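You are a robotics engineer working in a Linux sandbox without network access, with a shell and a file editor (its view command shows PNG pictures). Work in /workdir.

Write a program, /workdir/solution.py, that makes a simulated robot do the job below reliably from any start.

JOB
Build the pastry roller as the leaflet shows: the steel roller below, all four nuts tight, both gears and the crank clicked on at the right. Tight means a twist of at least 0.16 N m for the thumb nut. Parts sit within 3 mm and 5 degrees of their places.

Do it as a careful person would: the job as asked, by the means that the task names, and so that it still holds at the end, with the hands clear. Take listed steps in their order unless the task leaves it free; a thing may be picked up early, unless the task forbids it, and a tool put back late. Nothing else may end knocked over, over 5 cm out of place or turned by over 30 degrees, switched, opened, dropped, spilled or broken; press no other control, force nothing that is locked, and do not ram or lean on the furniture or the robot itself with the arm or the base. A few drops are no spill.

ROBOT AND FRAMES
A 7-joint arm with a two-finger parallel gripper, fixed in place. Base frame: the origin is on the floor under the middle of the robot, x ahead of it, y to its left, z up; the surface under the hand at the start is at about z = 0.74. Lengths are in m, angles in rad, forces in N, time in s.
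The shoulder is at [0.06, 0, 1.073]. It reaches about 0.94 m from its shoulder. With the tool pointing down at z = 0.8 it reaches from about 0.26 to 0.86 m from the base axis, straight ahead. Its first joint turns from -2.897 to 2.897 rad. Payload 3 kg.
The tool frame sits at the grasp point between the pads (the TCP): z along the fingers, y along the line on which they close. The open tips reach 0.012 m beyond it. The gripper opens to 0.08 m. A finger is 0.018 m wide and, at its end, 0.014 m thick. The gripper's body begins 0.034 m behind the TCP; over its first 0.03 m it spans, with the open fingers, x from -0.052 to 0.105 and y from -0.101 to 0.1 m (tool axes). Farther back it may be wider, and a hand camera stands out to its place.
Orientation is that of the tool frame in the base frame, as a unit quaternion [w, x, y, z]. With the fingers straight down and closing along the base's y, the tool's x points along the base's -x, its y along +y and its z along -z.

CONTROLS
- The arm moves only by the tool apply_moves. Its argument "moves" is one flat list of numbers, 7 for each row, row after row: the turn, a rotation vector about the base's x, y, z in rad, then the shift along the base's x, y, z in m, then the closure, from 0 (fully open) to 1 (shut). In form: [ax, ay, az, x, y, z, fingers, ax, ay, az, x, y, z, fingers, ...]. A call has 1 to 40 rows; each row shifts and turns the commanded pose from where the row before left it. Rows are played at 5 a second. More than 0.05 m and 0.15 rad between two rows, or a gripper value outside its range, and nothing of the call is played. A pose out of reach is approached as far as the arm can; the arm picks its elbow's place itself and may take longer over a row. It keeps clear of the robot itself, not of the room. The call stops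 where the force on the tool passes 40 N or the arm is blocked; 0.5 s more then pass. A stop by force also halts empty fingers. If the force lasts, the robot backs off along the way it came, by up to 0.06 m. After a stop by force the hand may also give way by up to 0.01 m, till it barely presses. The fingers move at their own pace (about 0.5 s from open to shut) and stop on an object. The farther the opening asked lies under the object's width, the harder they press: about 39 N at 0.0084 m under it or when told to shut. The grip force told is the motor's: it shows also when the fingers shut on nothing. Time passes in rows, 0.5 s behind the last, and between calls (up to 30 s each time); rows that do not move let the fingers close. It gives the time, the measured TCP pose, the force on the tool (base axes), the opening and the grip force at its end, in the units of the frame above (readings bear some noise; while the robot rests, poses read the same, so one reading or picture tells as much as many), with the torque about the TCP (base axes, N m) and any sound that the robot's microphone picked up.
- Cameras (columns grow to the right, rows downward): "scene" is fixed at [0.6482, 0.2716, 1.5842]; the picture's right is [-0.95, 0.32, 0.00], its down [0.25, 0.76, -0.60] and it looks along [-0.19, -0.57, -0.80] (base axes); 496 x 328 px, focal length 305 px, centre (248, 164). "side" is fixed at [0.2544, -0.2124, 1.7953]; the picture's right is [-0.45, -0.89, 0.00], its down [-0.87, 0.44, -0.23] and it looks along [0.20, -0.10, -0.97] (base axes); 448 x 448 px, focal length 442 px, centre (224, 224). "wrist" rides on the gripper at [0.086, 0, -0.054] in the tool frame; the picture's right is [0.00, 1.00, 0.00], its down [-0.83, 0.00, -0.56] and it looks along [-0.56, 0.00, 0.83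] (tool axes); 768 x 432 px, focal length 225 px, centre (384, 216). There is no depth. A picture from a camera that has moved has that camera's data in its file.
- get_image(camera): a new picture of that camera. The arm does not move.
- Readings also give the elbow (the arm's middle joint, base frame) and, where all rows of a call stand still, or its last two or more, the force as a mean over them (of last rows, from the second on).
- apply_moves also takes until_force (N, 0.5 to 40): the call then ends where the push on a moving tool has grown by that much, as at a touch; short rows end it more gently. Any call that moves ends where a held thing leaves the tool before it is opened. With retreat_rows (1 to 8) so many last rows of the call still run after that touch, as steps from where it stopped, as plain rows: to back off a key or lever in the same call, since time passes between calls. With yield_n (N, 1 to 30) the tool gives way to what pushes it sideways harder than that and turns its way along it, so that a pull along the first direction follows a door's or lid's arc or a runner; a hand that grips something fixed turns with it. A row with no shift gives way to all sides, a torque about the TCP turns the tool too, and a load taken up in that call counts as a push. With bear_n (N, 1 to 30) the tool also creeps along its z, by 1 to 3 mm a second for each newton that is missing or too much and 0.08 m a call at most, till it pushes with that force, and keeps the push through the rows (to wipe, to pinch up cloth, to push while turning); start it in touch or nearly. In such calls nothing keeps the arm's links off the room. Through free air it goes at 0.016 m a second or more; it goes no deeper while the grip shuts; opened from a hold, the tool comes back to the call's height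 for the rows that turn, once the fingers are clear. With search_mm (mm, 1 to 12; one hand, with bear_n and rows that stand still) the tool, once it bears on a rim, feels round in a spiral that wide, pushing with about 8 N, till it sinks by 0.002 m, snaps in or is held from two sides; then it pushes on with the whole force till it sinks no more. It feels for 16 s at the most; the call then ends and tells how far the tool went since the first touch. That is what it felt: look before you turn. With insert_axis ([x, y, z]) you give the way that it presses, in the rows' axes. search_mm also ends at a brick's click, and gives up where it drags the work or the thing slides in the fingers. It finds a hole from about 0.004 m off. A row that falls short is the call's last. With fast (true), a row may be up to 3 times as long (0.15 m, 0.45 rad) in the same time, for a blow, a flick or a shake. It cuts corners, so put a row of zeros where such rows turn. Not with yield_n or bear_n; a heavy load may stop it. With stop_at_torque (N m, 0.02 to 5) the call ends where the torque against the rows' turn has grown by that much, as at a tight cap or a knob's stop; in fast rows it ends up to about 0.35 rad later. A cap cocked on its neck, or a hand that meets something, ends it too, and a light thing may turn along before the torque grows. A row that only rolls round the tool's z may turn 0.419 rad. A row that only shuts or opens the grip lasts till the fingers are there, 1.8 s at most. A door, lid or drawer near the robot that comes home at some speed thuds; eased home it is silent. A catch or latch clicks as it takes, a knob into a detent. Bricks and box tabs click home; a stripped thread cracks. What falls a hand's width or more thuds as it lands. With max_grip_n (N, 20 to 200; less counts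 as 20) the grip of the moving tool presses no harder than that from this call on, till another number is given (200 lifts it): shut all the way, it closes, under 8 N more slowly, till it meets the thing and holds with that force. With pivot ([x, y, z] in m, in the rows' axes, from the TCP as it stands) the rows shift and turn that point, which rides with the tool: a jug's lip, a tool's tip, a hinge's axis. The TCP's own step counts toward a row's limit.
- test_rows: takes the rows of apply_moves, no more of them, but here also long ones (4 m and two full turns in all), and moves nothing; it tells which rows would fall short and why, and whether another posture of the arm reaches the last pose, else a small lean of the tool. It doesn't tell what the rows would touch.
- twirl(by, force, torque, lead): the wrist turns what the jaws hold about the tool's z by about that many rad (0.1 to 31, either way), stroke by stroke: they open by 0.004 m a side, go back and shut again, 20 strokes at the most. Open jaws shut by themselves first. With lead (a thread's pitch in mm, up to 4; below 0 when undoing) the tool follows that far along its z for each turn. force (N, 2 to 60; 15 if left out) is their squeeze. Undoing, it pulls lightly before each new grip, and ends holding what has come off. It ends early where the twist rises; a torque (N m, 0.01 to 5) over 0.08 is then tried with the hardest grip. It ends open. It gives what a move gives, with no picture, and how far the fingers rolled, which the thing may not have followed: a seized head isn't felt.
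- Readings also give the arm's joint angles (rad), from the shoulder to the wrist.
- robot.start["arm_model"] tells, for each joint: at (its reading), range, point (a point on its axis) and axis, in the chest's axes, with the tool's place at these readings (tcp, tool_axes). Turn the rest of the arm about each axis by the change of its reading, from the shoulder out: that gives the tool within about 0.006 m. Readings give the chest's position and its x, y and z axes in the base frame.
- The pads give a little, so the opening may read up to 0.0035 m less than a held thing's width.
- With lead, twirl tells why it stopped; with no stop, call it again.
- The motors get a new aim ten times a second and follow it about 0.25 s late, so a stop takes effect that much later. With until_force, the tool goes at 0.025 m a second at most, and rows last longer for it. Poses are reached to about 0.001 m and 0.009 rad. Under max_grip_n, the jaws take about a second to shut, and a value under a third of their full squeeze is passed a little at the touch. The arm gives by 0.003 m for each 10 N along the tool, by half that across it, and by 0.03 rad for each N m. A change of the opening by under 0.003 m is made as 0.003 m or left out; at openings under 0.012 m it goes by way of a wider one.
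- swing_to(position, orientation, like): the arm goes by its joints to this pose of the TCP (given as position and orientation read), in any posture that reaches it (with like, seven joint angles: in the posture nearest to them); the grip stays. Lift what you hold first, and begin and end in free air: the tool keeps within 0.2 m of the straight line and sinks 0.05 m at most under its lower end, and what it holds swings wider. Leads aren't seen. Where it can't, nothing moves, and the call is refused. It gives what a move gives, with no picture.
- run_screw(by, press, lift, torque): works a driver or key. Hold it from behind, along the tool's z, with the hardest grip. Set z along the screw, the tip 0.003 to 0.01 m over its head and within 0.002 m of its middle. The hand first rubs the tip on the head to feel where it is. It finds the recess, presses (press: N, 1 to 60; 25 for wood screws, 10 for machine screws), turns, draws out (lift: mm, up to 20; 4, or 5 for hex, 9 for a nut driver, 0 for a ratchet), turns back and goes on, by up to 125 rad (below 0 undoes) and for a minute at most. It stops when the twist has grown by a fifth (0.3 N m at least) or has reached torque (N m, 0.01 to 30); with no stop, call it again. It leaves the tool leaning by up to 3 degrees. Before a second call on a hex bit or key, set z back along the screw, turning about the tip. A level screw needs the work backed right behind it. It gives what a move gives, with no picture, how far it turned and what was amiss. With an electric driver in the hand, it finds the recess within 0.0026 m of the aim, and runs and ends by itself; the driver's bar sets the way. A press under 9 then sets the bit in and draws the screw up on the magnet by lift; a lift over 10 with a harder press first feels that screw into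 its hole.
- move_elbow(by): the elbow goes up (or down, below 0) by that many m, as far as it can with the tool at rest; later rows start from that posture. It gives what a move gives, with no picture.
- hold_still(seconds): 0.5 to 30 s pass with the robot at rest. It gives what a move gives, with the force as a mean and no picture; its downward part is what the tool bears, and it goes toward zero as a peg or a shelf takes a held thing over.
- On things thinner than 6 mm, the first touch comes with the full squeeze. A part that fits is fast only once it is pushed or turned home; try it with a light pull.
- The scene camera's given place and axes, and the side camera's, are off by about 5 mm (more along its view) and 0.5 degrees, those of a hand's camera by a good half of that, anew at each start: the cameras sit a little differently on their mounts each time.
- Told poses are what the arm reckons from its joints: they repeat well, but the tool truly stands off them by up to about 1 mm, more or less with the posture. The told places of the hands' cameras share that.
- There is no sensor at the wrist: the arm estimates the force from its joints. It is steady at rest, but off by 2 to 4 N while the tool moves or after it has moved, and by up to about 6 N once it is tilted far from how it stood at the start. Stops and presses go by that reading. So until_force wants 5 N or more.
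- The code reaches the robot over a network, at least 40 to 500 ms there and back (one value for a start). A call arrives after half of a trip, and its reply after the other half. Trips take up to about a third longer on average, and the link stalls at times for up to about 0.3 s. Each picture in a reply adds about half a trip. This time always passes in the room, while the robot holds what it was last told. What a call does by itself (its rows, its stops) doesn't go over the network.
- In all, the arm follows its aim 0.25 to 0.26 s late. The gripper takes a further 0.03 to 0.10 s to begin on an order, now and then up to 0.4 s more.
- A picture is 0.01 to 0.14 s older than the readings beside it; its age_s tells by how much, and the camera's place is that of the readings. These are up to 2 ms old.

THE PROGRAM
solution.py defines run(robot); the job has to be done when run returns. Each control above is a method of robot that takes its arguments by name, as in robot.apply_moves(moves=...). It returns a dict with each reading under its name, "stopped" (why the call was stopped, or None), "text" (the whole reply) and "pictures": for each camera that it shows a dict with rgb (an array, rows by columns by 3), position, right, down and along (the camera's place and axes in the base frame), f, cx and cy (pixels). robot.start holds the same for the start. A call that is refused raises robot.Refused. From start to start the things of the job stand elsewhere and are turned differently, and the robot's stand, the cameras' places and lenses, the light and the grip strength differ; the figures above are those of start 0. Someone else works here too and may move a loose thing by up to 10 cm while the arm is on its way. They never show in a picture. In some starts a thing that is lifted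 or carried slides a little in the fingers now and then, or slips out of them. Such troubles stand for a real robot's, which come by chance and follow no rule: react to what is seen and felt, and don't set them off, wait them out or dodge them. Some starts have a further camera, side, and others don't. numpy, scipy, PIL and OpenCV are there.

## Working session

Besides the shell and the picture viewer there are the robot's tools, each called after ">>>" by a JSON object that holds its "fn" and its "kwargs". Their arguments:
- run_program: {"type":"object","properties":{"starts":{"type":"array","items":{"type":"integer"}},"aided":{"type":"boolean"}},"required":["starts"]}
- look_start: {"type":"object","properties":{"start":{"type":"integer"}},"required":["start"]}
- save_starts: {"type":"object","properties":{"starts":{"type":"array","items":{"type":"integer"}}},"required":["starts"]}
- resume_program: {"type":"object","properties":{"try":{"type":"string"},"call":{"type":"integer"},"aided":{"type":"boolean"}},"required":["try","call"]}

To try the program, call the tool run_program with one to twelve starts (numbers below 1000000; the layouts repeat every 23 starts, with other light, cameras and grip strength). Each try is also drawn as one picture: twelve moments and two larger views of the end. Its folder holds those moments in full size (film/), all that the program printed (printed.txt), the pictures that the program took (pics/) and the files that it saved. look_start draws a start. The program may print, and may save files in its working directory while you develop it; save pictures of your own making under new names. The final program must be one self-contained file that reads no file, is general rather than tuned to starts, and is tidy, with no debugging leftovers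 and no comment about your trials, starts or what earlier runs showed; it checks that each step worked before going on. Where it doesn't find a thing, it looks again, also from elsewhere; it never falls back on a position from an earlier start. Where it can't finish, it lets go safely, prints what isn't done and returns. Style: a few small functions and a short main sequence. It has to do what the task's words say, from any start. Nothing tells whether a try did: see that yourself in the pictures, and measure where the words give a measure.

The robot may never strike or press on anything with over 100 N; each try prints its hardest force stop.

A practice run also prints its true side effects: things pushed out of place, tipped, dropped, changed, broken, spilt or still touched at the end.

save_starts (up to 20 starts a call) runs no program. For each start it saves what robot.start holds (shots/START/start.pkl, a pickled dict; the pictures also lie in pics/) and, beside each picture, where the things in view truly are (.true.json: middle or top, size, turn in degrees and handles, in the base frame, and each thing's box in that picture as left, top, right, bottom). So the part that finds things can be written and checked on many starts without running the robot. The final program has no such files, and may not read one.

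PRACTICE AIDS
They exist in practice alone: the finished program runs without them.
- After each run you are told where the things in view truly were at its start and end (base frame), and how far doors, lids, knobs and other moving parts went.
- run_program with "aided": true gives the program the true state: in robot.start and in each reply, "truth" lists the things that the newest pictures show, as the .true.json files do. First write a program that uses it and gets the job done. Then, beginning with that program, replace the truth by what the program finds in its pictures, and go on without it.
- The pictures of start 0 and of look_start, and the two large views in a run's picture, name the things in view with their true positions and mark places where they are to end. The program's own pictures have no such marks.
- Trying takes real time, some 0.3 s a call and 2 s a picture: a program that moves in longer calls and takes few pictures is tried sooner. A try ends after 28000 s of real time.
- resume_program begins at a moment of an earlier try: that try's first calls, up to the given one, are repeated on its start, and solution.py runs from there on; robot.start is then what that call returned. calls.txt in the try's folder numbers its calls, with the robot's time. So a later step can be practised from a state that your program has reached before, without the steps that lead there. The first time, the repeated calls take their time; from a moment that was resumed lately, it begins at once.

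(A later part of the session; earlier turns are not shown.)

```bash
cd /workdir; cat src/c_vision.py
```

```text
# ---------------------------------------------------------------- seeing

MOUNT = at(86.2, 0, -55.5) @ turn(Y, -34.2) @ turn(Z, 90)
ON_TABLE = (0.2, 0.2, 20, 20, 20, 0.5)
ANYWHERE = (10, 10, 10, 10, 10, 10)
IN_HAND = (2, 8, 2, 6, 1, 5)
STEADY = (0.4, 0.7, 0.4, 0.7, 0.3, 0.5)
MOUNTING = (0.5, 0.5, 0.5, 4, 4, 4)

# A paint: the ranges of its hue in degrees, of its saturation, and of its brightness beside that of the table.
PAINTS = {'red': ((-20, 14), (0.3, 1), (0.3, 9)), 'brown': ((5, 33), (0.15, 0.85), (0.15, 1.1)),
          'wood': ((18, 44), (0.2, 0.85), (0.3, 9)), 'yellow': ((35, 62), (0.3, 1), (0.25, 9)),
          'teal': ((145, 195), (0.18, 1), (0.2, 9)), 'blue': ((200, 260), (0.15, 1), (0.15, 9)),
          'black': ((-30, 330), (0, 0.25), (0, 0.58)), 'white': ((-30, 330), (0, 0.2), (0.42, 9)),
          'steel': ((-30, 330), (0, 0.2), (0.35, 9)), 'cream': ((-30, 330), (0, 0.25), (0.6, 9))}


class Thing:
    """One part, where it is believed to be, the seat that it fills, and whether it is fast there."""

    def __init__(self, kind, frame):
        self.kind, self.frame, self.seat, self.fast = kind, frame, None, False

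    @property
    def skin(self):
        return carry(self.frame, self.kind.shape.skin)

    def gap(self, points):
        return self.kind.shape.gap(points, self.frame)

    @property
    def heart(self):
        return carry(self.frame, self.kind.shape.heart)

    def hides(self, points, eye, grow=-0.2 * MM):
        local = inverse(self.frame)
        return self.kind.shape.hides(carry(local, points), carry(local, eye), grow)


def fingers(width):
    half = width / 2 / MM
    return [box(x, (side * (half + inner), side * (half + outer)), z) for side in (1, -1)
            for x, inner, outer, z in ((18, 0, 14, (-8, 11.6)), (20, 2, 21, (-20, -8)), (22, 3, 28, (-35, -20)))]


class View:
    """A picture of the hand's camera. The lens is the camera's true pose in the frame of the told one."""

    def __init__(self, picture, width, lens):
        axes = np.array([picture['right'], picture['down'], picture['along']]).T
        self.told = pose(Rotation.from_matrix(axes).as_matrix(), picture['position'])
        self.tool, self.camera = self.told @ inverse(MOUNT), self.told @ lens
        self.focal, self.centre = picture['f'], np.array([picture['cx'], picture['cy']]) - 0.5
        self.image = cv2.GaussianBlur(np.asarray(picture['rgb'], np.float32), (0, 0), 0.6)
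        self.size, self.ignored = np.array(self.image.shape[1::-1]), np.zeros(self.image.shape[:2], np.uint8)
        self.hand = None if width is None else Shape([box(42, 206, (-100, -35)), *fingers(width)])

    def edge_distance(self):
        """For each of eight directions, how far each pixel lies from an edge that runs about that way."""
        right, down = (cv2.Sobel(self.image, cv2.CV_32F, *order) for order in ((1, 0), (0, 1)))
        doubled = np.arctan2((2 * right * down).sum(2), (right ** 2 - down ** 2).sum(2))
        edges = cv2.Canny(self.image.astype(np.uint8), 20, 40, L2gradient=True) > 0
        masks = [edges & (np.cos(doubled - way * np.pi / 4) > 0.75) for way in range(8)]
        return np.float16([np.minimum(cv2.distanceTransform(np.uint8(~mask), cv2.DIST_L2, 3), 999) for mask in masks])

    def colours(self):
        """Hue, saturation and brightness, with the grey of the table taken as white."""
        samples = self.image[::4, ::4].reshape(-1, 3)
        greys = samples[(samples.min(1) > 0.85 * samples.max(1)) & (samples.min(1) > 90)]
        grey = np.percentile(greys, 60, axis=0) if len(greys) else 160
        colours = cv2.cvtColor(np.float32((self.image + 1) / grey), cv2.COLOR_RGB2HSV)
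        colours[..., 0] = (colours[..., 0] + 30) % 360 - 30
        return np.float16(colours)

    def ignore(self, thing):
        """From now on leaves out the piece of the picture that a thing fills."""
        points = thing.skin[carry(inverse(self.camera), thing.skin)[:, 2] > 0.02]
        if len(points) and not self.ignored.any():
            cv2.fillConvexPoly(self.ignored, cv2.convexHull(np.int32(self.project(points))), 1)
            self.edge_distance[:, self.ignored > 0] = 999

    def painted(self, points, paint):
        """Which of the points show in a paint's colour."""
        (low, high), (columns, rows) = np.transpose(PAINTS[paint]), self.pixels(points)
        return ((self.colours[rows, columns] >= low) & (self.colours[rows, columns] <= high)).all(-1)

    def project(self, points):
        local = carry(inverse(self.camera), points)
        return local[..., :2] / np.maximum(local[..., 2:], 1e-3) * self.focal + self.centre

    def pixels(self, points):
        return np.moveaxis(np.clip(self.project(points) + 0.5, 0, self.size - 1).astype(int), -1, 0)

    def sees(self, points, others=()):
        """Which points lie in the picture, with neither the hand nor other things before them."""
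        pixels = self.project(points)
        seen = ((pixels > 4) & (pixels < self.size - 5)).all(1)
        seen[seen] = self.ignored[tuple(pixels[seen].astype(int).T[::-1])] == 0
        if self.hand:
            seen[seen] = ~self.hand.hides(carry(inverse(self.tool), points[seen]), MOUNT[:3, 3], 2.5 * MM)
        for other in others:
            seen[seen] = ~other.hides(points[seen], self.camera[:3, 3])
        return seen

    def outline(self, thing, others=()):
        """The thing's visible edges, as points and directions in its own frame."""
        eye = carry(inverse(thing.frame), self.camera[:3, 3])
        edges = (thing.kind.close if np.linalg.norm(eye) < 0.115 else thing.kind.shape).outline(eye)
        return edges[self.sees(carry(thing.frame, edges[:, :3]), others)]

    def normals(self, frame, edges):
        pixels = self.project(carry(frame, edges[:, :3]))
        along = unit(self.project(carry(frame, edges[:, :3] + 1e-4 * edges[:, 3:])) - pixels)
        return pixels, along[:, ::-1] * (1, -1)

    def offsets(self, pixels, normals, reach):
        """How far along each normal the picture has an edge, and how far that edge can be trusted."""
        steps = np.arange(-reach - 1, reach + 1.01, 0.5)
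        grid, along = pixels[:, None] + steps[:, None] * normals[:, None], normals[:, None, ::-1] * (1, -1)
        profile = sum(cv2.remap(self.image, (grid + side * along).astype(np.float32), None, cv2.INTER_CUBIC)
                      for side in (-1, 0, 1)) / 3
        slope = np.linalg.norm(profile[:, 2:] - profile[:, :-2], axis=2)
        peak = (slope[:, 1:-1] >= slope[:, :-2]) & (slope[:, 1:-1] > slope[:, 2:])
        merit = peak * np.sqrt(slope[:, 1:-1]) * np.exp(-(steps[2:-2] / reach) ** 2)
        best = merit.argmax(1)
        before, here, after = (slope[np.arange(len(best)), best + i] for i in range(3))
        offsets = steps[best + 2] + 0.25 * (before - after) / np.minimum(before - 2 * here + after, -1e-6)
        return np.clip(offsets, -reach, reach), np.clip((here - 3) / 10, 0, 1) * (merit.max(1) > 0)

    def equations(self, frame, edges, reach):
        """How the edges move in the picture with a twist of the thing and of the lens, and how far they should."""
        pixels, normals = self.normals(frame, edges)
        points = carry(frame, edges[:, :3])
        local = carry(inverse(self.camera), points)
        slope = np.c_[normals, -(normals * local[:, :2]).sum(1) / local[:, 2]] * self.focal / local[:, 2:]
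        outer = slope @ self.camera[:3, :3].T
        return np.c_[np.cross(points - frame[:3, 3], outer), outer, -np.cross(local, slope), -slope,
                     np.transpose(self.offsets(pixels, normals, reach))]


def fit(thing, views, slack, others=(), reaches=(8, 6, 4, 3, 2, 1.5, 1.5), axes=np.eye(3), lens_slack=(0,) * 6):
    """Moves the thing, and the lens if it has slack, till its edges lie on those in the pictures.

    A slack holds the likely errors: three turns in degrees and three shifts in mm, along the given axes.
    Tells the share of the edges that were matched.
    """
    units = np.tile(np.repeat([np.radians(1), MM], 3), 2) * np.r_[slack, lens_slack]
    basis = np.eye(12)
    basis[:3, :3] = basis[3:6, 3:6] = axes
    basis, total, share = basis * units, np.zeros(12), 0.0
    for count, reach in enumerate(reaches):
        if count % 3 == 0:
            outlines = [(view, view.outline(thing, others)) for view in views]
        rows = [view.equations(thing.frame, edges, reach) for view, edges in outlines if len(edges)]
        if sum(map(len, rows)) < 12:
            return 0.0
        rows, step = np.vstack(rows), np.zeros(12)
        slopes, offsets, trust = rows[:, :12] @ basis, rows[:, 12], rows[:, 13]
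        for _ in range(5):
            weights = trust / (1 + ((offsets - slopes @ step) / (0.25 * reach)) ** 2) / reach
            step = np.linalg.solve((slopes.T * weights) @ slopes + np.eye(12), (slopes.T * weights) @ offsets - total)
        total, change = total + step, basis @ step
        thing.frame, share = twisted(thing.frame, change[:6]), np.mean(trust * (np.abs(offsets - slopes @ step) < 0.8))
        for view in views:
            view.camera = view.camera @ twisted(np.eye(4), change[6:])
    return share
```

```bash
cd /workdir; cat src/c_vision2.py
```

```text
# ---------------------------------------------------------------- finding things

DOUBTFUL, FAIR, SURE = 0.33, 0.48, 0.62


@functools.lru_cache(4000)
def rough_outline(shape, eye):
    edges = shape.outline(np.array(eye))
    return edges[::len(edges) // 60 + 1]


def disc(radius, spacing):
    ticks = np.arange(-(radius // spacing), radius // spacing + 1) * spacing
    spots = np.stack(np.meshgrid(ticks, ticks, [0]), -1).reshape(-1, 3)
    return spots[np.linalg.norm(spots, axis=1) <= radius]


def likeness(view, shape, frame, shifts, blur):
    """For each shift of a pose, how near the shape's edges come to edges of the picture that run the same way."""
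    eye = carry(inverse(frame), view.camera[:3, 3])
    edges = rough_outline(shape, tuple(np.round(eye / 0.06) * 0.06 + MM))
    normals = view.normals(frame, edges)[1]
    ways = np.round(np.arctan2(normals[:, 1], normals[:, 0]) * 8 / np.pi).astype(int) % 8
    columns, rows = view.pixels(carry(frame, edges[:, :3]) + shifts[:, None])
    reach = max(1.5 * blur * view.focal / np.linalg.norm(eye), 2)
    return np.maximum(1 - view.edge_distance[ways, rows, columns] / reach, 0).sum(1) / max(len(edges), 1)


def scan(view, shape, frame, spots, headings, blur):
    """The best poses from turning a shape about its heart and putting that over the spots, as (likeness, pose)."""
    middle, found = spots.mean(0), []
    centred = shift(-carry(frame, shape.heart) * (1, 1, 0)) @ frame
    for heading in headings:
        turned = shift(middle) @ turn(Z, heading) @ centred
        scores = likeness(view, shape, turned, spots - middle, blur)
        found += [(scores[i], shift(spots[i] - middle) @ turned) for i in np.argsort(-scores)[:3]]
    return found


def guesses(view, kind, rest, middle, radius, others):
    """Poses near a place, at its height, in which a resting part would look much like what the picture shows."""
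    shape, rest = kind.shape, shift(middle * Z) @ rest
    blur = max(3 * MM, 0.07 * np.linalg.norm(shape.corners - shape.heart, axis=1).max())
    hearts = middle * (1, 1, 0) + disc(radius, 1.3 * blur) + carry(rest, shape.heart) * Z
    hearts = hearts[view.painted(hearts[:, None] + blur * np.array([X, -X, Y, -Y]), kind.paint).any(1)]
    spots = hearts[view.sees(hearts, others)] * (1, 1, 0)
    period = min([angle for angle in (15, 180) if kind.alike(turn(Z, angle) @ rest, rest)] + [360])
    cells = np.round(spots / 0.12) @ (1, 1000, 0)
    rough = [guess for cell in np.unique(cells)
             for guess in scan(view, shape, rest, spots[cells == cell], range(0, period, 10), blur)]
    fine = []
    for _, frame in strongest(rough, shape, 4, 2 * blur):
        spots = carry(frame, shape.heart) * (1, 1, 0) + disc(1.5 * blur, 0.3 * blur)
        for way in range(0, period, 180):
            fine.append(max(scan(view, shape, frame, spots, way + np.arange(-6, 7, 2), 0.4 * blur), key=score))
    return fine


def score(entry):
    return entry[0]


def strongest(scored, shape, count, spacing):
    """The best of the scored poses, no two of them nearly the same."""
    kept, corners = [], []
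    for entry in sorted(scored, key=score, reverse=True):
        here = carry(entry[1], np.array([shape.heart, shape.corners[0]]))
        if len(kept) < count and all(np.abs(here - there).max() > spacing for there in corners):
            kept.append(entry)
            corners.append(here)
    return kept


def paint_share(thing, views, others):
    """How much of what shows of the thing's main solid has its paint."""
    points = carry(thing.frame, thing.kind.shape.spots)
    inward = 0.1 * thing.heart + 0.9 * points
    marks = [view.painted(inward[view.sees(points, [thing, *others])], thing.kind.paint) for view in views]
    return np.concatenate(marks + [[0]]).mean()


def best_views(views, thing, others, count):
    """The views that see a thing from nearest by and most from above."""
    corners = carry(thing.frame, thing.kind.shape.corners[::len(thing.kind.shape.solids)])
    seeing = [view for view in views if view.sees(0.7 * corners + 0.3 * thing.heart, others).sum() > 2]
    sights = [view.camera[:3, 3] - thing.heart for view in seeing]
    return [seeing[i] for i in np.argsort([sight @ sight / max(sight[2], MM) for sight in sights])[:count]]


def settle(thing, views, others, slack=ON_TABLE):
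    """Fits a thing to the pictures that show it best; tells how well its edges and its paint agree with them."""
    views = best_views(views, thing, others, 3)
    share = fit(thing, views, slack, others, (10, 8, 6) * (slack is ANYWHERE) + (5, 4, 3, 2, 1.5, 1.5))
    return share * min(1, 1.5 * paint_share(thing, views, others))


def evidence(thing, views, others):
    """By how much the thing's edges that the pictures show outweigh those that they lack."""
    outlines = [(view, view.outline(thing, others)) for view in views]
    matches = [view.offsets(*view.normals(thing.frame, edges), 2) for view, edges in outlines if len(edges)]
    return sum((trust * (np.abs(offsets) < 1.2) - 0.4).sum() for offsets, trust in matches)


def turn_about(thing, views, others, margin=6):
    """Turns a thing end for end where the pictures clearly show it so; tells whether it did."""
    heart = shift(thing.kind.shape.heart)
    turned = [Thing(thing.kind, thing.frame @ heart @ turn(axis, 180) @ inverse(heart))
              for axis in (X, Y, Z) if not thing.kind.alike(UPRIGHT, turn(axis, 180))]
    weight, best = max(((evidence(other, views, others), other) for other in turned), key=score, default=(0, None))
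    clearly = weight > max(evidence(thing, views, others), 0) + margin * len(views)
    if clearly:
        thing.frame = best.frame
    return clearly


def rate(thing, views, others, slack=ON_TABLE):
    """Fits a thing that may or may not be there; gives the merit of the belief, which is low if little of it shows."""
    merit, handicap = settle(thing, views, others, slack), 0.04 * (slack is ANYWHERE) + 0.15 * thing.kind.crisp
    if merit < DOUBTFUL or not thing.kind.holds:
        return merit - handicap
    views = best_views(views, thing, others, 3)
    if turn_about(thing, views, others, 0.5):
        merit = settle(thing, views, others, slack)
    shown = evidence(thing, views, others) / len(thing.kind.shape.outline(thing.frame[2, :3]))
    return min(merit - handicap, 0.3 + 0.45 * shown)


def candidates(kind, rests, places, views, others, askew=False):
    """Things of a kind that the views may show at the places (view, middle, radius), as (merit, thing), best first.

    The leaflet is left out of the pictures, since its drawings would pass for parts.
    """
    for view, other in itertools.product(views, others):
        if other.kind is LEAFLET:
            view.ignore(other)
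    scored = [guess for view, middle, radius in places for rest in rests
              for guess in guesses(view, kind, rest, middle, radius, others)]
    trials = [(Thing(kind, frame), slack) for _, frame in strongest(scored, kind.shape, 10 + 2 * len(rests), 3 * MM)
              for slack in [ON_TABLE] + [ANYWHERE] * askew]
    return sorted([(rate(thing, views, others, slack), thing) for thing, slack in trials], key=score, reverse=True)


def refit(thing, view, slack, others, nudges, axes=np.eye(3)):
    """Fits a thing to one picture, from nudged poses too unless it matches well at once; tells how well."""
    best, start = 0.0, thing.frame
    for nudge in [np.zeros(6), *nudges]:
        trial = Thing(thing.kind, twisted(start, np.r_[axes @ np.radians(nudge[:3]), axes @ nudge[3:] * MM]))
        share = fit(trial, [view], slack, others, (12, 8, 6, 4, 3, 2, 1.5, 1.5), axes)
        if share > best + 0.04:
            best, thing.frame = share, trial.frame
        if best > 0.75:
            break
    return best


def either_way(*steps):
    return [sign * np.array(step) for step in steps for sign in (1, -1)]
```

```bash
cd /workdir; cat src/d_arm.py src/e_room.py
```

```text
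# ---------------------------------------------------------------- the arm

OPEN = 0.08
STRIDES = (0.9, 0.9, 0.9, 0.9, 0.5, 0.6, 1.4)


class Trouble(Exception):
    """A step did not go as planned."""


class Hopeless(Trouble):
    """A step cannot be done by trying it again."""


class Blocked(Trouble):
    """The arm cannot make a move, though nothing is in its way."""


class Kinematics:
    """Where the joints put the tool and the links, and which joint angles reach a pose."""

    def __init__(self, start):
        model = start['arm_model']
        chest = pose(np.array(start['chest axes']).T, start['chest position'])
        self.zero, self.limits = np.array(model['at']), np.array(model['range'])
        self.points = carry(chest, np.array(model['point']))
        self.axes = unit(np.array(model['axis']) @ chest[:3, :3].T)
        self.tool = chest @ pose(Rotation.from_matrix(np.array(model['tool_axes']).T).as_matrix(), model['tcp'])
        self.shoulder = self.points[1]

    def forward(self, joints):
        """The tool's pose, and a point on each joint's axis with the axis."""
        spins = Rotation.from_rotvec(self.axes * (joints - self.zero)[:, None]).as_matrix()
        moved, points, axes = np.eye(4), [], []
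        for spin, point, axis in zip(spins, self.points, self.axes):
            points.append(carry(moved, point))
            axes.append(moved[:3, :3] @ axis)
            moved = moved @ pose(spin, point - spin @ point)
        return moved @ self.tool, np.array(points), np.array(axes)

    def solve(self, goal, joints, elbow=None):
        """Joint angles near the given ones that reach the goal clear of their limits, or None."""
        low, high = self.limits[:, 0] + 0.12, self.limits[:, 1] - 0.12
        low[3] = 0.62
        for count in range(40):
            tool, points, axes = self.forward(joints)
            error = twist(tool, goal)
            if (count > 2 or elbow is None) and np.abs(error).max() < 5e-4:
                return joints
            jacobian = np.c_[axes, np.cross(axes, tool[:3, 3] - points)].T
            solver = jacobian.T @ np.linalg.inv(jacobian @ jacobian.T + 1e-4 * np.eye(6))
            ease = (0.5 * (elbow - joints[2]) if count < 8 and elbow is not None else 0) * np.eye(7)[2]
            step = solver @ (error - jacobian @ ease) + ease
            joints = np.clip(joints + step * min(1, 0.6 / np.abs(step).max()), low, high)
        return None

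    def within_reach(self, goals):
        """A quick test of poses by the distance of the wrist from the shoulder."""
        offset = goals[..., :3, 3] - 0.207 * goals[..., :3, 2] - self.shoulder
        along = (offset * goals[..., :3, 2]).sum(-1)
        return np.hypot(np.sqrt(np.abs((offset ** 2).sum(-1) - along ** 2)) - 0.088, along) < 0.717

    def posture(self, goal, elbow=0):
        """The joint angles for a pose with the elbow up, and swung aside by an angle, or None."""
        offset = goal[:3, 3] - 0.2 * goal[:3, 2] - self.shoulder
        if not self.within_reach(goal):
            return None
        joints = np.array([np.arctan2(offset[1], offset[0]) - 0.8 * elbow, 0.4, elbow, 1.8, 0, 1.0, 0])
        rolls = np.linspace(*self.limits[6], 9)[1:-1]
        seeds = sorted((np.r_[joints[:6], roll] for roll in rolls), key=lambda q: apart(self.forward(q)[0], goal)[1])
        return self.solve(goal, seeds[0], elbow)


class Arm:
    """Moves the tool through poses, and keeps the newest readings."""

    def __init__(self, robot):
        self.robot, self.model, self.opening, self.snaps = robot, Kinematics(robot.start), OPEN, 0
        self.read(robot.start)
        self.aim = self.tool

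    def read(self, reply):
        self.reply, self.width = reply, reply['width']
        self.tool = pose(Rotation.from_quat(np.roll(reply['orientation'], -1)).as_matrix(), reply['position'])
        self.joints = np.array(reply['joint angles'])
        self.snaps += any(word in str(reply.get('heard')) for word in ('snap', 'click'))
        return reply['stopped'] or ('the arm touched something' if 'leant on' in reply['text'] else None)

    def call(self, control, **arguments):
        try:
            return self.read(getattr(self.robot, control)(**arguments))
        except self.robot.Refused as refusal:
            raise Blocked(f'{control} was refused: {refusal}') from refusal

    def act(self, control, **arguments):
        """Runs a control after which the commanded pose is the one reached; tells why it stopped, or None."""
        stopped = self.call(control, **arguments)
        self.aim = self.tool
        return stopped

    def move(self, *goals, pace=0.04, rest=0, **options):
        """Goes straight from goal to goal; tells why it was stopped, or None."""
        rows, closure = [], 1 - self.opening / OPEN
        for goal in goals:
            step = twist(self.aim, goal)
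            count = int(max(np.linalg.norm(step[:3]) / 0.14, np.linalg.norm(step[3:]) / pace)) + 1
            rows += [[*(step / count), closure]] * count
            self.aim = goal
        rows += [[0] * 6 + [closure]] * rest
        for first in range(0, len(rows), 40):
            stopped = self.call('apply_moves', moves=np.ravel(rows[first:first + 40]).tolist(), **options)
            if stopped or 'bear_n' in options:
                self.aim = self.tool
                return stopped
        if apart(self.aim, self.tool)[0] > 12 * MM:
            self.aim = self.tool
            return 'fell short'
        return None

    def swing(self, end):
        """Goes to other joint angles in strides short enough to keep the way straight; tells why it was stopped."""
        for joints in np.linspace(self.joints, end, int(np.abs((end - self.joints) / STRIDES).max()) + 2)[1:]:
            goal = self.model.forward(joints)[0]
            try:
                stopped = self.act('swing_to', position=goal[:3, 3].tolist(), like=joints.tolist(),
                                   orientation=np.roll(Rotation.from_matrix(goal[:3, :3]).as_quat(), 1).tolist())
            except Blocked:
                stopped = self.move(*(self.model.forward(step)[0] for step in np.linspace(self.joints, joints, 12)[1:]))
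            if stopped:
                return stopped
        return None

    def steer(self, goal, **options):
        """Goes to a pose near by, allowing for how far the tool stood off its aim."""
        lag = self.aim[:3, 3] - self.tool[:3, 3]
        return self.move(shift(lag * (np.linalg.norm(lag) < 3.5 * MM)) @ goal, **options)

    def jaws(self, *openings):
        """Takes the fingers through the openings, one to a row."""
        openings = np.clip([*openings, openings[-1]], 0, OPEN)
        self.opening = openings[-1]
        if self.call('apply_moves', moves=np.c_[np.zeros((len(openings), 6)), 1 - openings / OPEN].ravel().tolist()):
            self.aim = self.tool


# ---------------------------------------------------------------- moving about the room

@functools.lru_cache
def hand(width_mm):
    return Shape([box(38, 204, (-82, -34.5)), box(64, 204, (-105, -82)), box((-52.5, -19), 31, (-82, -45)),
                  box((76, 107.5), 30, (-82, -48)), box((19, 78), 14, (-96, -70)), rod(2, (-280, -105), 104),
                  box(60, 180, (-160, -105)), *fingers(width_mm * MM)])


FOREARM = Shape([rod(1, (-56, 130), 104), box(84, (15, 128), (-200, 0)), rod(2, (-400, -160), 120)])
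SLANTS = [Z] + [Z + slant * turn(Z, heading)[:3, 0] for slant in (0.3, 0.9) for heading in range(0, 360, 45)]


class Room:
    """The arm among the things that are known, and the thing that it holds."""

    def __init__(self, robot):
        self.robot, self.arm = robot, Arm(robot)
        self.things, self.base, self.table, self.lens = [], None, 0.74, np.eye(4)
        self.held, self.in_hand, self.grip, self.origin = None, np.eye(4), 0.0, None
        self.built, self.ground = [], None
        self.lost, self.fresh, self.spurned, self.misses = [], [], [], []

    def look(self):
        view = View(self.robot.get_image(camera='wrist')['pictures']['wrist'], self.arm.width, self.lens)
        self.arm.tool = view.tool
        if self.held:
            self.held.frame = view.tool @ self.in_hand
        return view

    def others(self, *spared):
        return [thing for thing in self.things if thing not in spared and thing is not self.held]

    def loose(self, *kinds):
        return [thing for thing in self.others() if thing.kind in (kinds or KIT) and not thing.seat]

    def seated(self, seat):
        return next((thing for thing in self.things if thing.seat is seat), None)

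    def lacks(self, kind):
        return sum(entry.kind is kind for entry in self.things + self.built) < KIT[kind]

    def forget(self, thing):
        """Gives up the belief in a thing's place, and notes where to look for it first."""
        self.things.remove(thing)
        self.lost.append((thing.kind, thing.heart))

    def merge(self, thing):
        """Counts a part that is home as a piece of the base from now on."""
        self.things.remove(thing)
        self.built.append(thing.seat)
        self.base.kind = with_part(self.base.kind, thing.seat)

    def move_base(self, frame):
        change = frame @ np.linalg.inv(self.base.frame)
        for thing in self.things:
            if thing.seat or thing is self.base:
                thing.frame = change @ thing.frame

    def on_table(self, point):
        return np.r_[point[:2], self.table]

    def cloud(self, *spared):
        return np.asfortranarray(np.vstack([np.zeros((1, 3))] + [thing.skin for thing in self.others(*spared)]))

    def clearance(self, tool, width, cloud, reach=0.03):
        """How far the hand stays from the points and from the table."""
        shape = hand(round(width / MM))
        return min(shape.gap(cloud, tool, reach), (shape.edges[:, :3] @ tool[2, :3]).min() + tool[2, 3] - self.table + MM)

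    def link_clearance(self, joints, cloud):
        """How far the forearm stays from the points and from the table."""
        _, points, axes = self.arm.model.forward(joints)
        frame = pose(np.array([np.cross(axes[5], axes[4]), axes[5], axes[4]]).T, points[5])
        return min(FOREARM.gap(cloud, frame), carry(frame, FOREARM.edges[:, :3])[:, 2].min() - self.table)

    def posture(self, first, last, cloud):
        """Joint angles for one pose from which the arm gets on to another with its forearm clear, or None."""
        for elbow in (0, 0.5, -0.5):
            joints = self.arm.model.posture(first, elbow)
            onward = None if joints is None else self.arm.model.solve(last, joints)
            if onward is None:
                return None
            if min(self.link_clearance(joints, cloud), self.link_clearance(onward, cloud)) > 8 * MM:
                return joints
        return None

    def path_clearance(self, joints, cloud):
        """How far the hand, the links and the held thing stay from everything."""
        tool = self.arm.model.forward(joints)[0]
        gaps = [self.clearance(tool, max(self.arm.width, self.arm.opening), cloud), self.link_clearance(joints, cloud)]
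        if self.held:
            load = Thing(self.held.kind, tool @ self.in_hand)
            return np.array(gaps + [min(load.gap(cloud), load.skin[:, 2].min() - self.table)])
        return np.array(gaps)

    def climb(self, joints, height, cloud):
        """The joint angles at the top of a straight and clear way up to a height, or None."""
        tool, least = self.arm.model.forward(joints)[0], np.minimum(self.path_clearance(joints, cloud) - MM, 2 * MM)
        for slant in SLANTS:
            top = joints
            for rise in np.arange(0, height - tool[2, 3], 0.012) + 0.012:
                top = self.arm.model.solve(shift(rise * slant) @ tool, top)
                if top is None or (self.path_clearance(top, cloud) < least).any():
                    break
            else:
                return top
        return None

    def route(self, end, lowest, cloud):
        """The lowest way to a posture that keeps clear: the joint angles at both ends of its level part."""
        for spare in (20 * MM, 8 * MM):
            for height in self.table + np.arange(lowest, 0.47, 0.036):
                tops = [self.climb(joints, height, cloud) for joints in (self.arm.joints, end)]
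                if any(top is None for top in tops):
                    break
                path = np.linspace(*tops, int(np.abs(tops[1] - tops[0]).max() / 0.03) + 2)
                if all(self.path_clearance(joints, cloud).min() > spare for joints in path):
                    return tops
        raise Blocked('there is no free way')

    def slide(self, start, end, goal, cloud):
        """Goes straight to a pose, feeling its way where the room between the two postures is narrow."""
        narrow = min(self.path_clearance(joints, cloud).min() for joints in np.linspace(start, end, 9)) < 7 * MM
        self.expect_free(self.arm.move(goal, pace=0.01, until_force=18) if narrow else self.arm.move(goal))

    def travel(self, goal, onward=None, lowest=0.1):
        """Goes to a pose through free air, in a posture that suits the pose that comes after it."""
        arm, cloud = self.arm, self.cloud()
        end = self.posture(goal, goal if onward is None else onward, cloud)
        if end is None:
            raise Blocked('a pose is out of reach')
        up, over = self.route(end, lowest, cloud)
        self.slide(arm.joints, up, arm.model.forward(up)[0], cloud)
        self.expect_free(arm.swing(over))
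        self.slide(over, end, goal, cloud)

    def expect_held(self):
        """Notices when the held thing has left the fingers."""
        if self.held and (self.arm.width < 0.5 * self.grip or 'left the tool' in str(self.arm.reply['stopped'])):
            thing, self.held = self.held, None
            thing.frame = self.arm.tool @ self.in_hand
            self.forget(thing)
            raise Trouble(f'the {thing.kind.name} slipped out')

    def expect_free(self, stopped):
        self.expect_held()
        if stopped:
            raise (Blocked if "robot's body" in stopped else Trouble)(f'the arm was stopped: {stopped}')
```

```bash
cd /workdir; cat src/e_search.py
```

```text
# ---------------------------------------------------------------- searching

THREE_SIDES = ((-50, 75), (0, 70), (50, 75))


def look_at(room, point, swing=0, pitch=75, distance=0.3):
    """A picture of a point, from as steep and as near as the arm can get safely, or None."""
    offset, cloud = point - room.arm.model.shoulder, room.cloud()
    for flatter, farther in sorted(itertools.product(range(0, 49, 8), (0, 0.04, 0.08, 0.14)),
                                   key=lambda pair: pair[0] + 300 * pair[1]):
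        sight = turn(Z, bearing(offset) + swing) @ turn(Y, pitch - flatter)
        tool = shift(point) @ sight @ pose(np.array([Y, Z, X]).T) @ shift(-(distance + farther) * Z) @ inverse(MOUNT)
        joints = room.posture(tool, tool, cloud) if tool[2, 3] > room.table + 0.15 else None
        if joints is not None and room.path_clearance(joints, cloud).min() > 25 * MM:
            try:
                room.travel(tool, lowest=0.15)
            except Blocked:
                continue
            return room.look()
    return None


def looks(room, point, angles, distance):
    views = [look_at(room, point, swing, pitch, distance) for swing, pitch in angles]
    return [view for view in views if view]


def ring_round(room, middle, radius):
    """Points on the table round a middle that are in reach and not behind the leaflet, in one sweep."""
    count, shoulder = int(radius * 20) + 1, room.on_table(room.arm.model.shoulder)
    outward = unit(middle - shoulder)
    points = [middle + radius * carry(turn(Z, 360 * (i + 0.5) / count), outward) for i in range(count)]
    leaflets = [inverse(thing.frame) for thing in room.things if thing.kind is LEAFLET]
    return [point for point in points if 0.3 < np.linalg.norm(point - shoulder) < 0.98
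            and all(carry(leaflet, point)[1] < 0.05 for leaflet in leaflets)]


def vacant(room, thing):
    """Whether a thing can be where it seems: in reach, on the table, in free room, and not at a spurned place."""
    others = [other for other in room.others(thing) if other.kind not in STANDS.values()]
    spurned = sum(np.linalg.norm(point - thing.heart) < 12 * MM for point in room.spurned)
    return (spurned < 2 and np.linalg.norm((thing.heart - room.arm.model.shoulder)[:2]) < 1.0
            and thing.heart[2] > room.table and thing.skin[:, 2].min() > room.table - 10 * MM
            and all(np.linalg.norm(other.heart - thing.heart) > 12 * MM and other.gap(thing.skin) > -4 * MM
                    for other in others))


def recognise(room, kind, places, views):
    """The part that the pictures show at the places, in any posture, or None."""
    found = []
    for postures, least in ((kind.postures, SURE), (kind.leans, FAIR)):
        found += candidates(kind, postures, places, views, room.others(), askew=True)
        for merit, thing in sorted(found, key=score, reverse=True):
            if merit > least and vacant(room, thing):
                note('spot', kind.name, round(merit, 2), thing.heart.round(2) * 100, thing.frame[2, :3], view=views[-1], things=[thing])
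                thing.frame = shift(np.clip(room.table - thing.skin[:, 2].min(), 0, 3 * MM) * Z) @ thing.frame
                return thing
    return None


def adopt(room, kind, views, point, heights, radius):
    """Takes note of a part that the pictures show near a point, and a closer look confirms; tells whether they do."""
    thing = recognise(room, kind, [(view, room.on_table(point) + up * Z, radius) for view in views for up in heights], views)
    if thing and np.linalg.norm((thing.heart - point)[:2]) > 0.05:
        point, closer = thing.heart, looks(room, thing.heart, THREE_SIDES, 0.24)
        places = [(view, room.on_table(point) + up * Z, 0.04) for view in closer for up in heights]
        thing = recognise(room, kind, places, views + closer) if closer else thing
    if thing:
        room.things.append(thing)
        room.fresh.append(thing)
    return bool(thing)


def confirm(room, thing, views):
    """Whether the pictures show a known thing in its place, or cannot tell."""
    trial, others = Thing(thing.kind, thing.frame), room.others(thing)
    if len(best_views(views, trial, others, 2)) < 2:
        return True
    shown = rate(trial, views, others) > FAIR - 0.1
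    if shown and apart(thing.frame, trial.frame)[0] > 2 * MM:
        thing.frame = trial.frame
    return shown


def examine(room, kind, point, heights, radius):
    """Looks at a place from three sides for a missing part, and for changes round it; tells whether it was found."""
    views = looks(room, point, THREE_SIDES, 0.22 + radius / 2)
    doubted = [thing for thing in room.loose()
               if np.linalg.norm((thing.heart - point)[:2]) < radius + 0.04 and not confirm(room, thing, views)]
    room.things = [thing for thing in room.things if thing not in doubted]
    found = adopt(room, kind, views, point, heights, radius)
    for thing in doubted:
        note('doubted', thing.kind.name)
        if vacant(room, thing) and confirm(room, thing, views):
            room.things.append(thing)
        elif not adopt(room, thing.kind, views, thing.heart, [0], 0.12):
            room.lost.append((thing.kind, thing.heart))
    return found


def identify(room, kinds, places, thorough):
    """Takes note of the missing things that the pictures show; if thorough, also examines doubtful ones."""
    views, examined = [place[0] for place in places], []
    found = [entry for kind in kinds if room.lacks(kind)
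             for entry in candidates(kind, kind.postures if thorough else kind.rests, places, views, room.others(), thorough)]
    for merit, thing in sorted(found, key=score, reverse=True):
        if merit > DOUBTFUL - 0.05 and room.lacks(thing.kind) and vacant(room, thing):
            tried = [point for kind, point in examined if kind is thing.kind]
            if merit > SURE and not thorough:
                room.things.append(thing)
            elif thorough and len(tried) < 4 and all(np.linalg.norm(thing.heart - point) > 0.04 for point in tried):
                examined.append((thing.kind, thing.heart))
                examine(room, thing.kind, thing.heart, [0], 0.05)


def search(room, kinds, radii, swing=0, places=()):
    """Looks for missing things in widening rings round the base, till it has them all."""
    places = list(places)
    for radius in radii:
        points = ring_round(room, room.on_table(room.base.heart), radius)
        views = [look_at(room, point, swing, distance=0.3 + 0.1 * radius) for point in points]
        places += [(view, point, 0.22) for view, point in zip(views, points) if view]
        identify(room, kinds, places, thorough=False)
        if not any(map(room.lacks, kinds)):
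            return
    identify(room, [kind for kind in kinds if kind.holds], places, thorough=True)
    identify(room, kinds, places, thorough=False)


def find_near(room, kind, point):
    """Looks for a part round the place where it was lost: on the table, on the base, and a little farther off."""
    over_base = int(np.linalg.norm((point - room.base.heart)[:2]) < 0.22)
    tries = [(room.on_table(point) + 0.05 * over_base * Z, [0, 0.012], 0.16)]
    tries += [(room.base.heart + 0.1 * Z, np.arange(0.05, 0.18, 0.018), 0.13)] * over_base
    tries += [(spot, [0], 0.13) for spot in ring_round(room, room.on_table(point), 0.17)]
    any(examine(room, kind, *arguments) for arguments in tries)


def find(room, kind):
    """Finds a part of a kind: all over the table, then from other sides."""
    for swing in (0, 60, -60):
        search(room, [kind], (0.14, 0.33, 0.55), swing)
        if room.loose(kind):
            return
    raise Hopeless(f'the {kind.name} is not to be seen')


def spot_base(room, fixed):
    """A first idea of the base, from the fixed cameras or else from a sweep of the hand's."""
    shoulder = room.on_table(room.arm.model.shoulder)
    points = [shoulder + carry(turn(Z, angle), 0.55 * X) for angle in (0, 40, 80, 120, -40, -80, -120)]
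    sweep = ((look_at(room, point, pitch=60, distance=0.48), point, 0.4) for point in points)
    for view, middle, radius in itertools.chain([(view, shoulder, 0.9) for view in fixed], sweep):
        found = view and candidates(BASE, BASE.rests, [(view, middle, radius)], [view], [])
        if found and found[0][0] > FAIR:
            yield found[0][1]


def fit_lens(base, views):
    """Fits the base and the mounting of the hand's camera together; gives the merit, the base and the lens."""
    for view in views:
        view.camera = view.told
    merit = fit(base, views, (0.1, 0.1, 10, 10, 10, 0.3), (), (12, 10, 8, 6, 4, 3, 2, 1.5, 1.5), lens_slack=MOUNTING)
    return merit, base, inverse(views[0].told) @ views[0].camera


def calibrate(room, guess):
    """Finds the base, trying it both ways round, and the true lens; gives the pictures, if they agree."""
    room.things, room.lens = [guess], np.eye(4)
    views = looks(room, guess.heart + 0.05 * Z, ((-70, 60), (-30, 80), (0, 56), (30, 80), (70, 60)), 0.29)
    if len(views) < 3:
        return []
    found = candidates(BASE, BASE.rests, [(view, room.on_table(guess.heart), 0.13) for view in views[1:3]], views, [])
    frames = [base.frame @ way for _, base in [(0, guess), *found[:3]] for way in (UPRIGHT, HALF_TURN)]
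    merit, base, lens = max((fit_lens(Thing(BASE, frame), views) for frame in frames), key=score)
    if merit < FAIR:
        return []
    room.things, room.base, room.lens = [base], base, lens
    for view in views:
        view.camera = view.told @ lens
    return views


def find_leaflet(room, fixed):
    """The leaflet stands near the base and is in the way of the hand."""
    middle = room.on_table(room.base.heart)
    for view in fixed:
        fit(room.base, [view], (0,) * 6, lens_slack=(0.5, 0.5, 0.5, 5, 5, 8))
    views = fixed[:1] + looks(room, middle + 0.2 * Z, ((-30, 35), (30, 35)), 0.3)
    found = candidates(LEAFLET, LEAFLET.rests, [(view, middle, 0.45) for view in views], views, [room.base])
    room.things += [thing for merit, thing in found[:1] if merit > DOUBTFUL]


def survey(room):
    """Finds the base, the leaflet and the parts of the kit."""
    pictures = room.robot.start['pictures']
    fixed = [View(pictures[name], None, np.eye(4)) for name in ('scene', 'side') if name in pictures]
    room.arm.move(shift(max(room.table + 0.36 - room.arm.aim[2, 3], 0) * Z) @ room.arm.aim)
    views = next(filter(None, (calibrate(room, guess) for guess in spot_base(room, fixed))), None)
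    if not views:
        raise Trouble('the base is not to be seen')
    find_leaflet(room, fixed)
    middle = room.on_table(room.base.heart)
    search(room, list(KIT), (0.33, 0.55), places=[(view, middle, 0.26) for view in views])
    room.ground = cv2.convexHull(np.float32([point[:2] for point in room.cloud()[1:] if point[2] < room.table + 0.03]))
    for thing in room.loose(*STANDS, FEED):
        level = np.array([unit(thing.frame[:3, 0] * (1, 1, 0)), unit(np.cross(Z, thing.frame[:3, 0])), Z]).T
        stand = STANDS.get(thing.kind, HOLDER)
        raised = thing.skin[:, 2].min() > room.table + 4 * MM
        if raised and (stand is not HOLDER or room.lacks(HOLDER)):
            room.things.append(Thing(stand, pose(level, room.on_table(thing.frame[:3, 3]))))
```

```bash
cd /workdir; cat src/f_plan.py
```

```text
# ---------------------------------------------------------------- choosing a hold

PLAY, MARGIN, ROOMY, HOVER = 10 * MM, 2 * MM, 8 * MM, 28 * MM
Goal = collections.namedtuple('Goal', 'frames way lead slide margin seat', defaults=(-Z, 40 * MM, 9.1 * MM, MARGIN, None))
Stance = collections.namedtuple('Stance', 'cost tool opening short', defaults=(None, None, 0))
Plan = collections.namedtuple('Plan', 'cost thing goal hold pick place', defaults=(None,) * 5)

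# The hand may meet a light part askew, since the pads square it up as they shut: turn, cost, wider opening.
SQUARE = [(np.eye(4), 0, 0)]
SKEWS = SQUARE + [(at(z=-0.3 * abs(bank)) @ turn(X, bank) @ turn(Z, yaw), 1 + (abs(bank) + abs(yaw)) / 20,
                   (0.1 * abs(bank) + 0.4 * abs(yaw)) * MM)
                  for bank in (0, -10, 10, -18, 18) for yaw in (0, -20, 20, -35, 35) if bank or yaw]


def goal_at(room, seat):
    frames = room.base.frame @ seat.frame @ max(seat.kind.twins, seat.kind.fits, key=len)
    return Goal(frames, room.base.frame[:3, :3] @ seat.way, seat.entry + HOVER, seat.slide, seat=seat)


def possible(room, tools):
    """Which tool poses come from above, stay over the table and lie within reach."""
    lowest = (tools[..., 2, :3] @ hand(26).corners.T).min(-1) + tools[..., 2, 3]
    return (tools[..., 2, 2] < -0.24) & (lowest > room.table - ROOMY) & room.arm.model.within_reach(tools)


def stances(room, frames, hold, skews=SQUARE):
    """The ways to put the hand on a part in any of some poses, the most upright first."""
    turns, costs, wider = (np.array(column) for column in zip(*skews))
    tools = (frames @ hold.frame)[:, None] @ turns
    lean, bank = np.degrees(np.arccos(np.clip(-tools[..., 2, 2], -1, 1))), np.degrees(np.abs(tools[..., 2, 1]))
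    costs = costs + lean / 45 + bank / 15
    found = [Stance(costs[i, j], tools[i, j], min(hold.width + PLAY + wider[j], OPEN))
             for i, j in np.argwhere(possible(room, tools))]
    return sorted(found, key=score)


def pick_stances(room, thing, hold):
    found = stances(room, thing.frame @ thing.kind.twins, hold, SKEWS if thing.kind.light else SQUARE)
    tried = [sum(np.allclose(stance.tool, miss, atol=0.02) for miss in room.misses) for stance in found]
    return sorted([stance._replace(cost=stance.cost + 2 * count) for stance, count in zip(found, tried)], key=score)


def strain(room, poses, opening, cloud, margin=MARGIN):
    """How hard it is to take the open hand through the poses, or infinity."""
    gap = 1.0
    for tool in poses:
        gap = min(gap, room.clearance(tool, opening, cloud, ROOMY))
        if gap < margin:
            return np.inf
    model, joints = room.arm.model, room.posture(poses[-1], poses[0], cloud)
    if joints is None:
        return np.inf
    spare = np.minimum(joints - model.limits[:, 0], model.limits[:, 1] - joints)
    cramp = np.maximum(np.array([0.3, 0.3, 0.3, 0.9, 0.3, 0.3, 0.6]) - spare, 0).sum()
    return 0.5 * max(0, 1 - gap / ROOMY) + 2 * cramp + 0.03 * abs(joints[6] - model.limits[6].mean())


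def judge_pick(room, stance, everything, rest):
    """Adds the cost of going in and lifting; each failed try asks for more room from the other things."""
    poses, lifts = [stance.tool @ at(z=-back) for back in (0, 15, 30, 50)], [at(z=up) @ stance.tool for up in (20, 45)]
    cost = strain(room, poses, stance.opening, everything)
    if cost < np.inf:
        gap = min(hand(round(stance.opening / MM)).gap(rest, tool, ROOMY) for tool in poses + lifts)
        cost += np.inf if gap < MARGIN * min(1 + len(room.misses), 3) else 1 - gap / ROOMY
    return stance._replace(cost=stance.cost + cost)


def judge_place(room, stance, goal, rest):
    """Finds how far along the way in the hand can bring the part."""
    for short in np.linspace(0, goal.slide, int(goal.slide / (3 * MM)) + 1):
        if room.clearance(shift(-short * goal.way) @ stance.tool, stance.opening, rest, ROOMY) >= goal.margin:
            poses = [shift(-back * goal.way) @ stance.tool for back in np.linspace(short, goal.lead, 8)]
            loss = short / 0.06 + 2.5 * (short > 0 and goal.seat.kind in CLICKING) if goal.seat else short / 0.003
            cost = strain(room, poses, stance.opening, rest, goal.margin) + loss
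            return stance._replace(cost=stance.cost + cost, short=short)
    return Stance(np.inf)


def best_stance(options, judge, limit=np.inf):
    best = Stance(np.inf)
    for stance in options:
        if stance.cost < min(best.cost, limit):
            best = min(best, judge(stance), key=score)
    return best


def best_pick(room, thing, hold, everything, rest, limit=np.inf):
    return best_stance(pick_stances(room, thing, hold), lambda stance: judge_pick(room, stance, everything, rest), limit)


def best_place(room, hold, goal, rest):
    return best_stance(stances(room, goal.frames, hold), lambda stance: judge_place(room, stance, goal, rest))


def plan_hold(room, thing, goal, holds=None):
    """The best hold that serves both where the thing lies and at the goal, or None."""
    kind, everything, rest = thing.kind, room.cloud(), room.cloud(thing)
    options = []
    for hold in holds or kind.holds:
        places = stances(room, goal.frames, hold)
        picks = places and pick_stances(room, thing, hold)
        if picks:
            options.append((hold.cost + picks[0].cost + places[0].cost, hold))
    best = Plan(np.inf)
    for bound, hold in sorted(options, key=score):
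        if bound < best.cost - 0.3:
            place = best_place(room, hold, goal, rest)
            cost = hold.cost + place.cost
            if cost < best.cost:
                pick = best_pick(room, thing, hold, everything, rest, best.cost - cost)
                best = min(best, Plan(cost + pick.cost, thing, goal, hold, pick, place), key=score)
    return best if best.hold else None


def graspable(room, thing, *ignored, holds=None):
    """Whether the hand can take one of the holds on a thing where it lies."""
    rest = room.cloud(thing, *ignored)
    everything = np.asfortranarray(np.vstack([rest, thing.skin]))
    return any(judge_pick(room, stance, everything, rest).cost < np.inf
               for hold in holds or thing.kind.holds for stance in pick_stances(room, thing, hold))


def inside(room, point):
    """How far a point lies within the outline of the kit as it came, so surely on the table."""
    return cv2.pointPolygonTest(room.ground, tuple(point[:2]), True)


def free_spots(room, thing):
    """Bare places among the parts of the kit, the roomiest and handiest first."""
    spots = np.array([spot for spot in room.on_table(room.base.heart) + disc(0.55, 0.03) if inside(room, spot) > 0.04])
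    roomy = np.minimum(cdist(spots[:, :2], room.cloud(thing)[::2, :2]).min(1), 0.14)
    merit = roomy - 0.3 * np.maximum(np.abs(np.linalg.norm(spots[:, :2], axis=1) - 0.58) - 0.08, 0)
    chosen = []
    for spot in spots[np.argsort(-merit)]:
        if len(chosen) < 3 and all(np.linalg.norm(spot - other) > 0.07 for other in chosen):
            chosen.append(spot)
    return chosen


def resting_places(room, thing, lies=None):
    """Poses in which a thing can be put down for the time being: a free stand first, then the bare table."""
    kind, rest = thing.kind, room.cloud(thing)
    stands = [stand.frame @ kind.rests[0] for stand in room.things if stand.kind is STANDS.get(kind) is RACK]
    bare = [shift(spot) @ turn(Z, heading) @ lie
            for spot in free_spots(room, thing) for lie in lies or kind.lies for heading in range(0, 360, 30)]
    return ([frame for frame in stands if Thing(kind, frame).gap(rest) > MM and apart(frame, thing.frame)[0] > 0.03]
            + [frame for frame in bare if Thing(kind, frame).gap(rest) > 10 * MM])


def plan_detour(room, thing, goal):
    """The first move of the shortest way to the goal over resting places, or None."""
    kind, rest = thing.kind, room.cloud(thing)
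    stops = [Thing(kind, frame) for frame in resting_places(room, thing)]
    for _ in range(4 * graspable(room, thing, holds=kind.holds + kind.spares)):
        wanted = [hold for hold in kind.holds
                  if any(judge_place(room, stance, goal, rest).cost < np.inf for stance in stances(room, goal.frames, hold))]
        onward = [stop for stop in stops if wanted and graspable(room, stop, thing, holds=wanted)]
        if not onward:
            return None
        goal, stops = Goal(np.vstack([stop.frame @ kind.twins for stop in onward])), [s for s in stops if s not in onward]
        plan = plan_hold(room, thing, goal) or plan_hold(room, thing, goal, kind.spares)
        if plan:
            return plan
    return None


def plan_toppling(room, thing):
    """A move that takes a leaning thing to the bare table as it is, to tip over there, or None."""
    kind = thing.kind
    leaning = ((thing.frame @ kind.twins)[:, 2, :3] @ np.array(kind.lies)[:, 2, :3].T).max() < 0.99
    frames = leaning and resting_places(room, thing, [kind.shape.lying(pose(thing.frame[:3, :3]))])
    return frames and plan_hold(room, thing, Goal(np.vstack([frame @ kind.twins for frame in frames])), kind.holds + kind.spares)


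def plan_aside(room, thing):
    """A move that takes a thing out of the way, lying as it does if that can be, or None."""
    frames = sorted(resting_places(room, thing), key=lambda frame: round(abs(frame[2, 3] - thing.frame[2, 3]), 2))
    return next(filter(None, (plan_hold(room, thing, Goal(frame @ thing.kind.twins)) for frame in frames[:24])), None)


@functools.cache
def tip_poses():
    """Assorted poses of the shut hand with its tips a little behind and above the origin, the plainest first."""
    corners, poses = Shape(fingers(0)[::3]).corners, []
    for heading, side, lean, aside, up, behind in np.random.default_rng(0).random((12000, 6)):
        tool = turn(Z, 360 * side) @ turn(Y, 45 * lean) @ turn(Z, 360 * heading) @ UPSIDE_DOWN
        tips = carry(tool, corners) / MM
        place = at(-tips[:, 0].max() - 4 - 10 * behind, 36 * aside - 18, 3 + 10 * up - tips[:, 2].min())
        poses.append((lean + 3 * abs(aside - 0.5) + up, place @ tool))
    return np.array([tool for _, tool in sorted(poses, key=score)])


def crowding(thing, cloud):
    """How much the points, the high ones most, hem a thing in."""
    offsets = cloud - thing.heart
    return np.exp(-np.linalg.norm(offsets[:, :2], axis=1) / 0.04) @ np.clip(offsets[:, 2], 0, 0.1)


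def shoves(room, thing, heading, everything, rest):
    """Ever longer pushes towards a heading that give a thing more room, as (cost, thing as it would lie, plan)."""
    aim = shift(np.r_[thing.skin.mean(0)[:2], thing.skin[:, 2].min()]) @ turn(Z, heading)
    skin, least, crowds = carry(inverse(aim), thing.skin), min(thing.gap(rest), 0) - 3 * MM, [crowding(thing, rest)]
    tools = aim @ shift(skin[np.abs(skin[:, 1]) < 14 * MM, 0].min(initial=0) * X) @ tip_poses()
    tools, steps = list(tools[possible(room, tools)][::-1]), [np.eye(4)]

    def serves(tool):
        return (room.clearance(tool, 0, everything, ROOMY) > MARGIN
                and strain(room, [step @ tool for step in steps], 0, rest) < np.inf
                and strain(room, [tool, at(z=25) @ tool, at(z=50) @ tool], 0, everything) < np.inf)

    for length in np.arange(1, 23) * 0.012:
        steps.insert(0, shift(length * aim[:3, 0]))
        ghost = Thing(thing.kind, steps[0] @ thing.frame)
        if ghost.gap(rest) < least:
            return
        if inside(room, ghost.heart) > -0.02 and crowding(ghost, rest) < 0.8 * crowds[-1]:
            while tools and not serves(tools[-1]):
                tools.pop()
            crowds.append(crowding(ghost, rest))
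            for tool in tools[-1:]:
                plan = Plan(0, thing, pick=Stance(0, tool), place=Stance(0, steps[0] @ tool))
                yield crowds[-1] / crowds[0] + 3 * length, ghost, plan


def plan_shove(room, thing):
    """A push that slides a thing to a place where it can be gripped, or else to a roomier one, or None."""
    everything, rest = room.cloud(), room.cloud(thing)
    headings = [bearing(one.frame[:3, 0]) + angle for one, step in ((room.base, 15), (thing, 90)) for angle in range(0, 360, step)]
    options = sorted((entry for heading in headings for entry in shoves(room, thing, heading, everything, rest)), key=score)
    useful = (plan for holds in (thing.kind.holds, thing.kind.spares) for _, ghost, plan in options[:40]
              if graspable(room, ghost, thing, holds=holds))
    roomiest = (plan for _, _, plan in sorted(options, key=lambda option: crowding(option[1], rest)))
    return next(itertools.chain(useful, roomiest), None)


def plan_foresight(room, seat):
    """A move for a loose part that could no longer be gripped once the seat is filled, or None."""
    ghost = Thing(seat.kind, room.base.frame @ seat.frame)
    near = [thing for thing in room.loose() if thing.kind not in (seat.kind, HOLDER)
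            and cdist(thing.skin[::3], ghost.skin[::3]).min() < 0.13]
    room.things.append(ghost)
    doomed = [thing for thing in near if not graspable(room, thing) and graspable(room, thing, ghost)]
    room.things.remove(ghost)
    return next(filter(None, (plan_aside(room, thing) for thing in doomed)), None)


def plan_clearing(room, thing):
    """A move for the nearest loose part that keeps the hand from a thing, or None."""
    near = sorted([(cdist(other.skin[::3], thing.skin[::3]).min(), other) for other in room.loose()
                   if other is not thing and other.kind.holds], key=score)
    near = [other for distance, other in near if distance < 0.12]
    for holds in (thing.kind.holds, thing.kind.spares):
        if not graspable(room, thing, holds=holds) and graspable(room, thing, *near, holds=holds):
            culprits = [other for other in near if graspable(room, thing, other, holds=holds)] or near
            return next(filter(None, (plan_aside(room, other) for other in culprits)), None)
    return None


def plan_step(room, seat):
    """The next move towards filling a seat: the part to its place if that can be, else a preparation."""
    goal, things = goal_at(room, seat), room.loose(seat.kind)
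    plan = plan_foresight(room, seat) or min(filter(None, (plan_hold(room, thing, goal) for thing in things)),
                                             key=score, default=None)
    fallbacks = itertools.chain((plan_detour(room, thing, goal) for thing in things),
                                (way(room, thing) for way in (plan_toppling, plan_clearing, plan_shove) for thing in things))
    return plan or next(filter(None, fallbacks), None)
```

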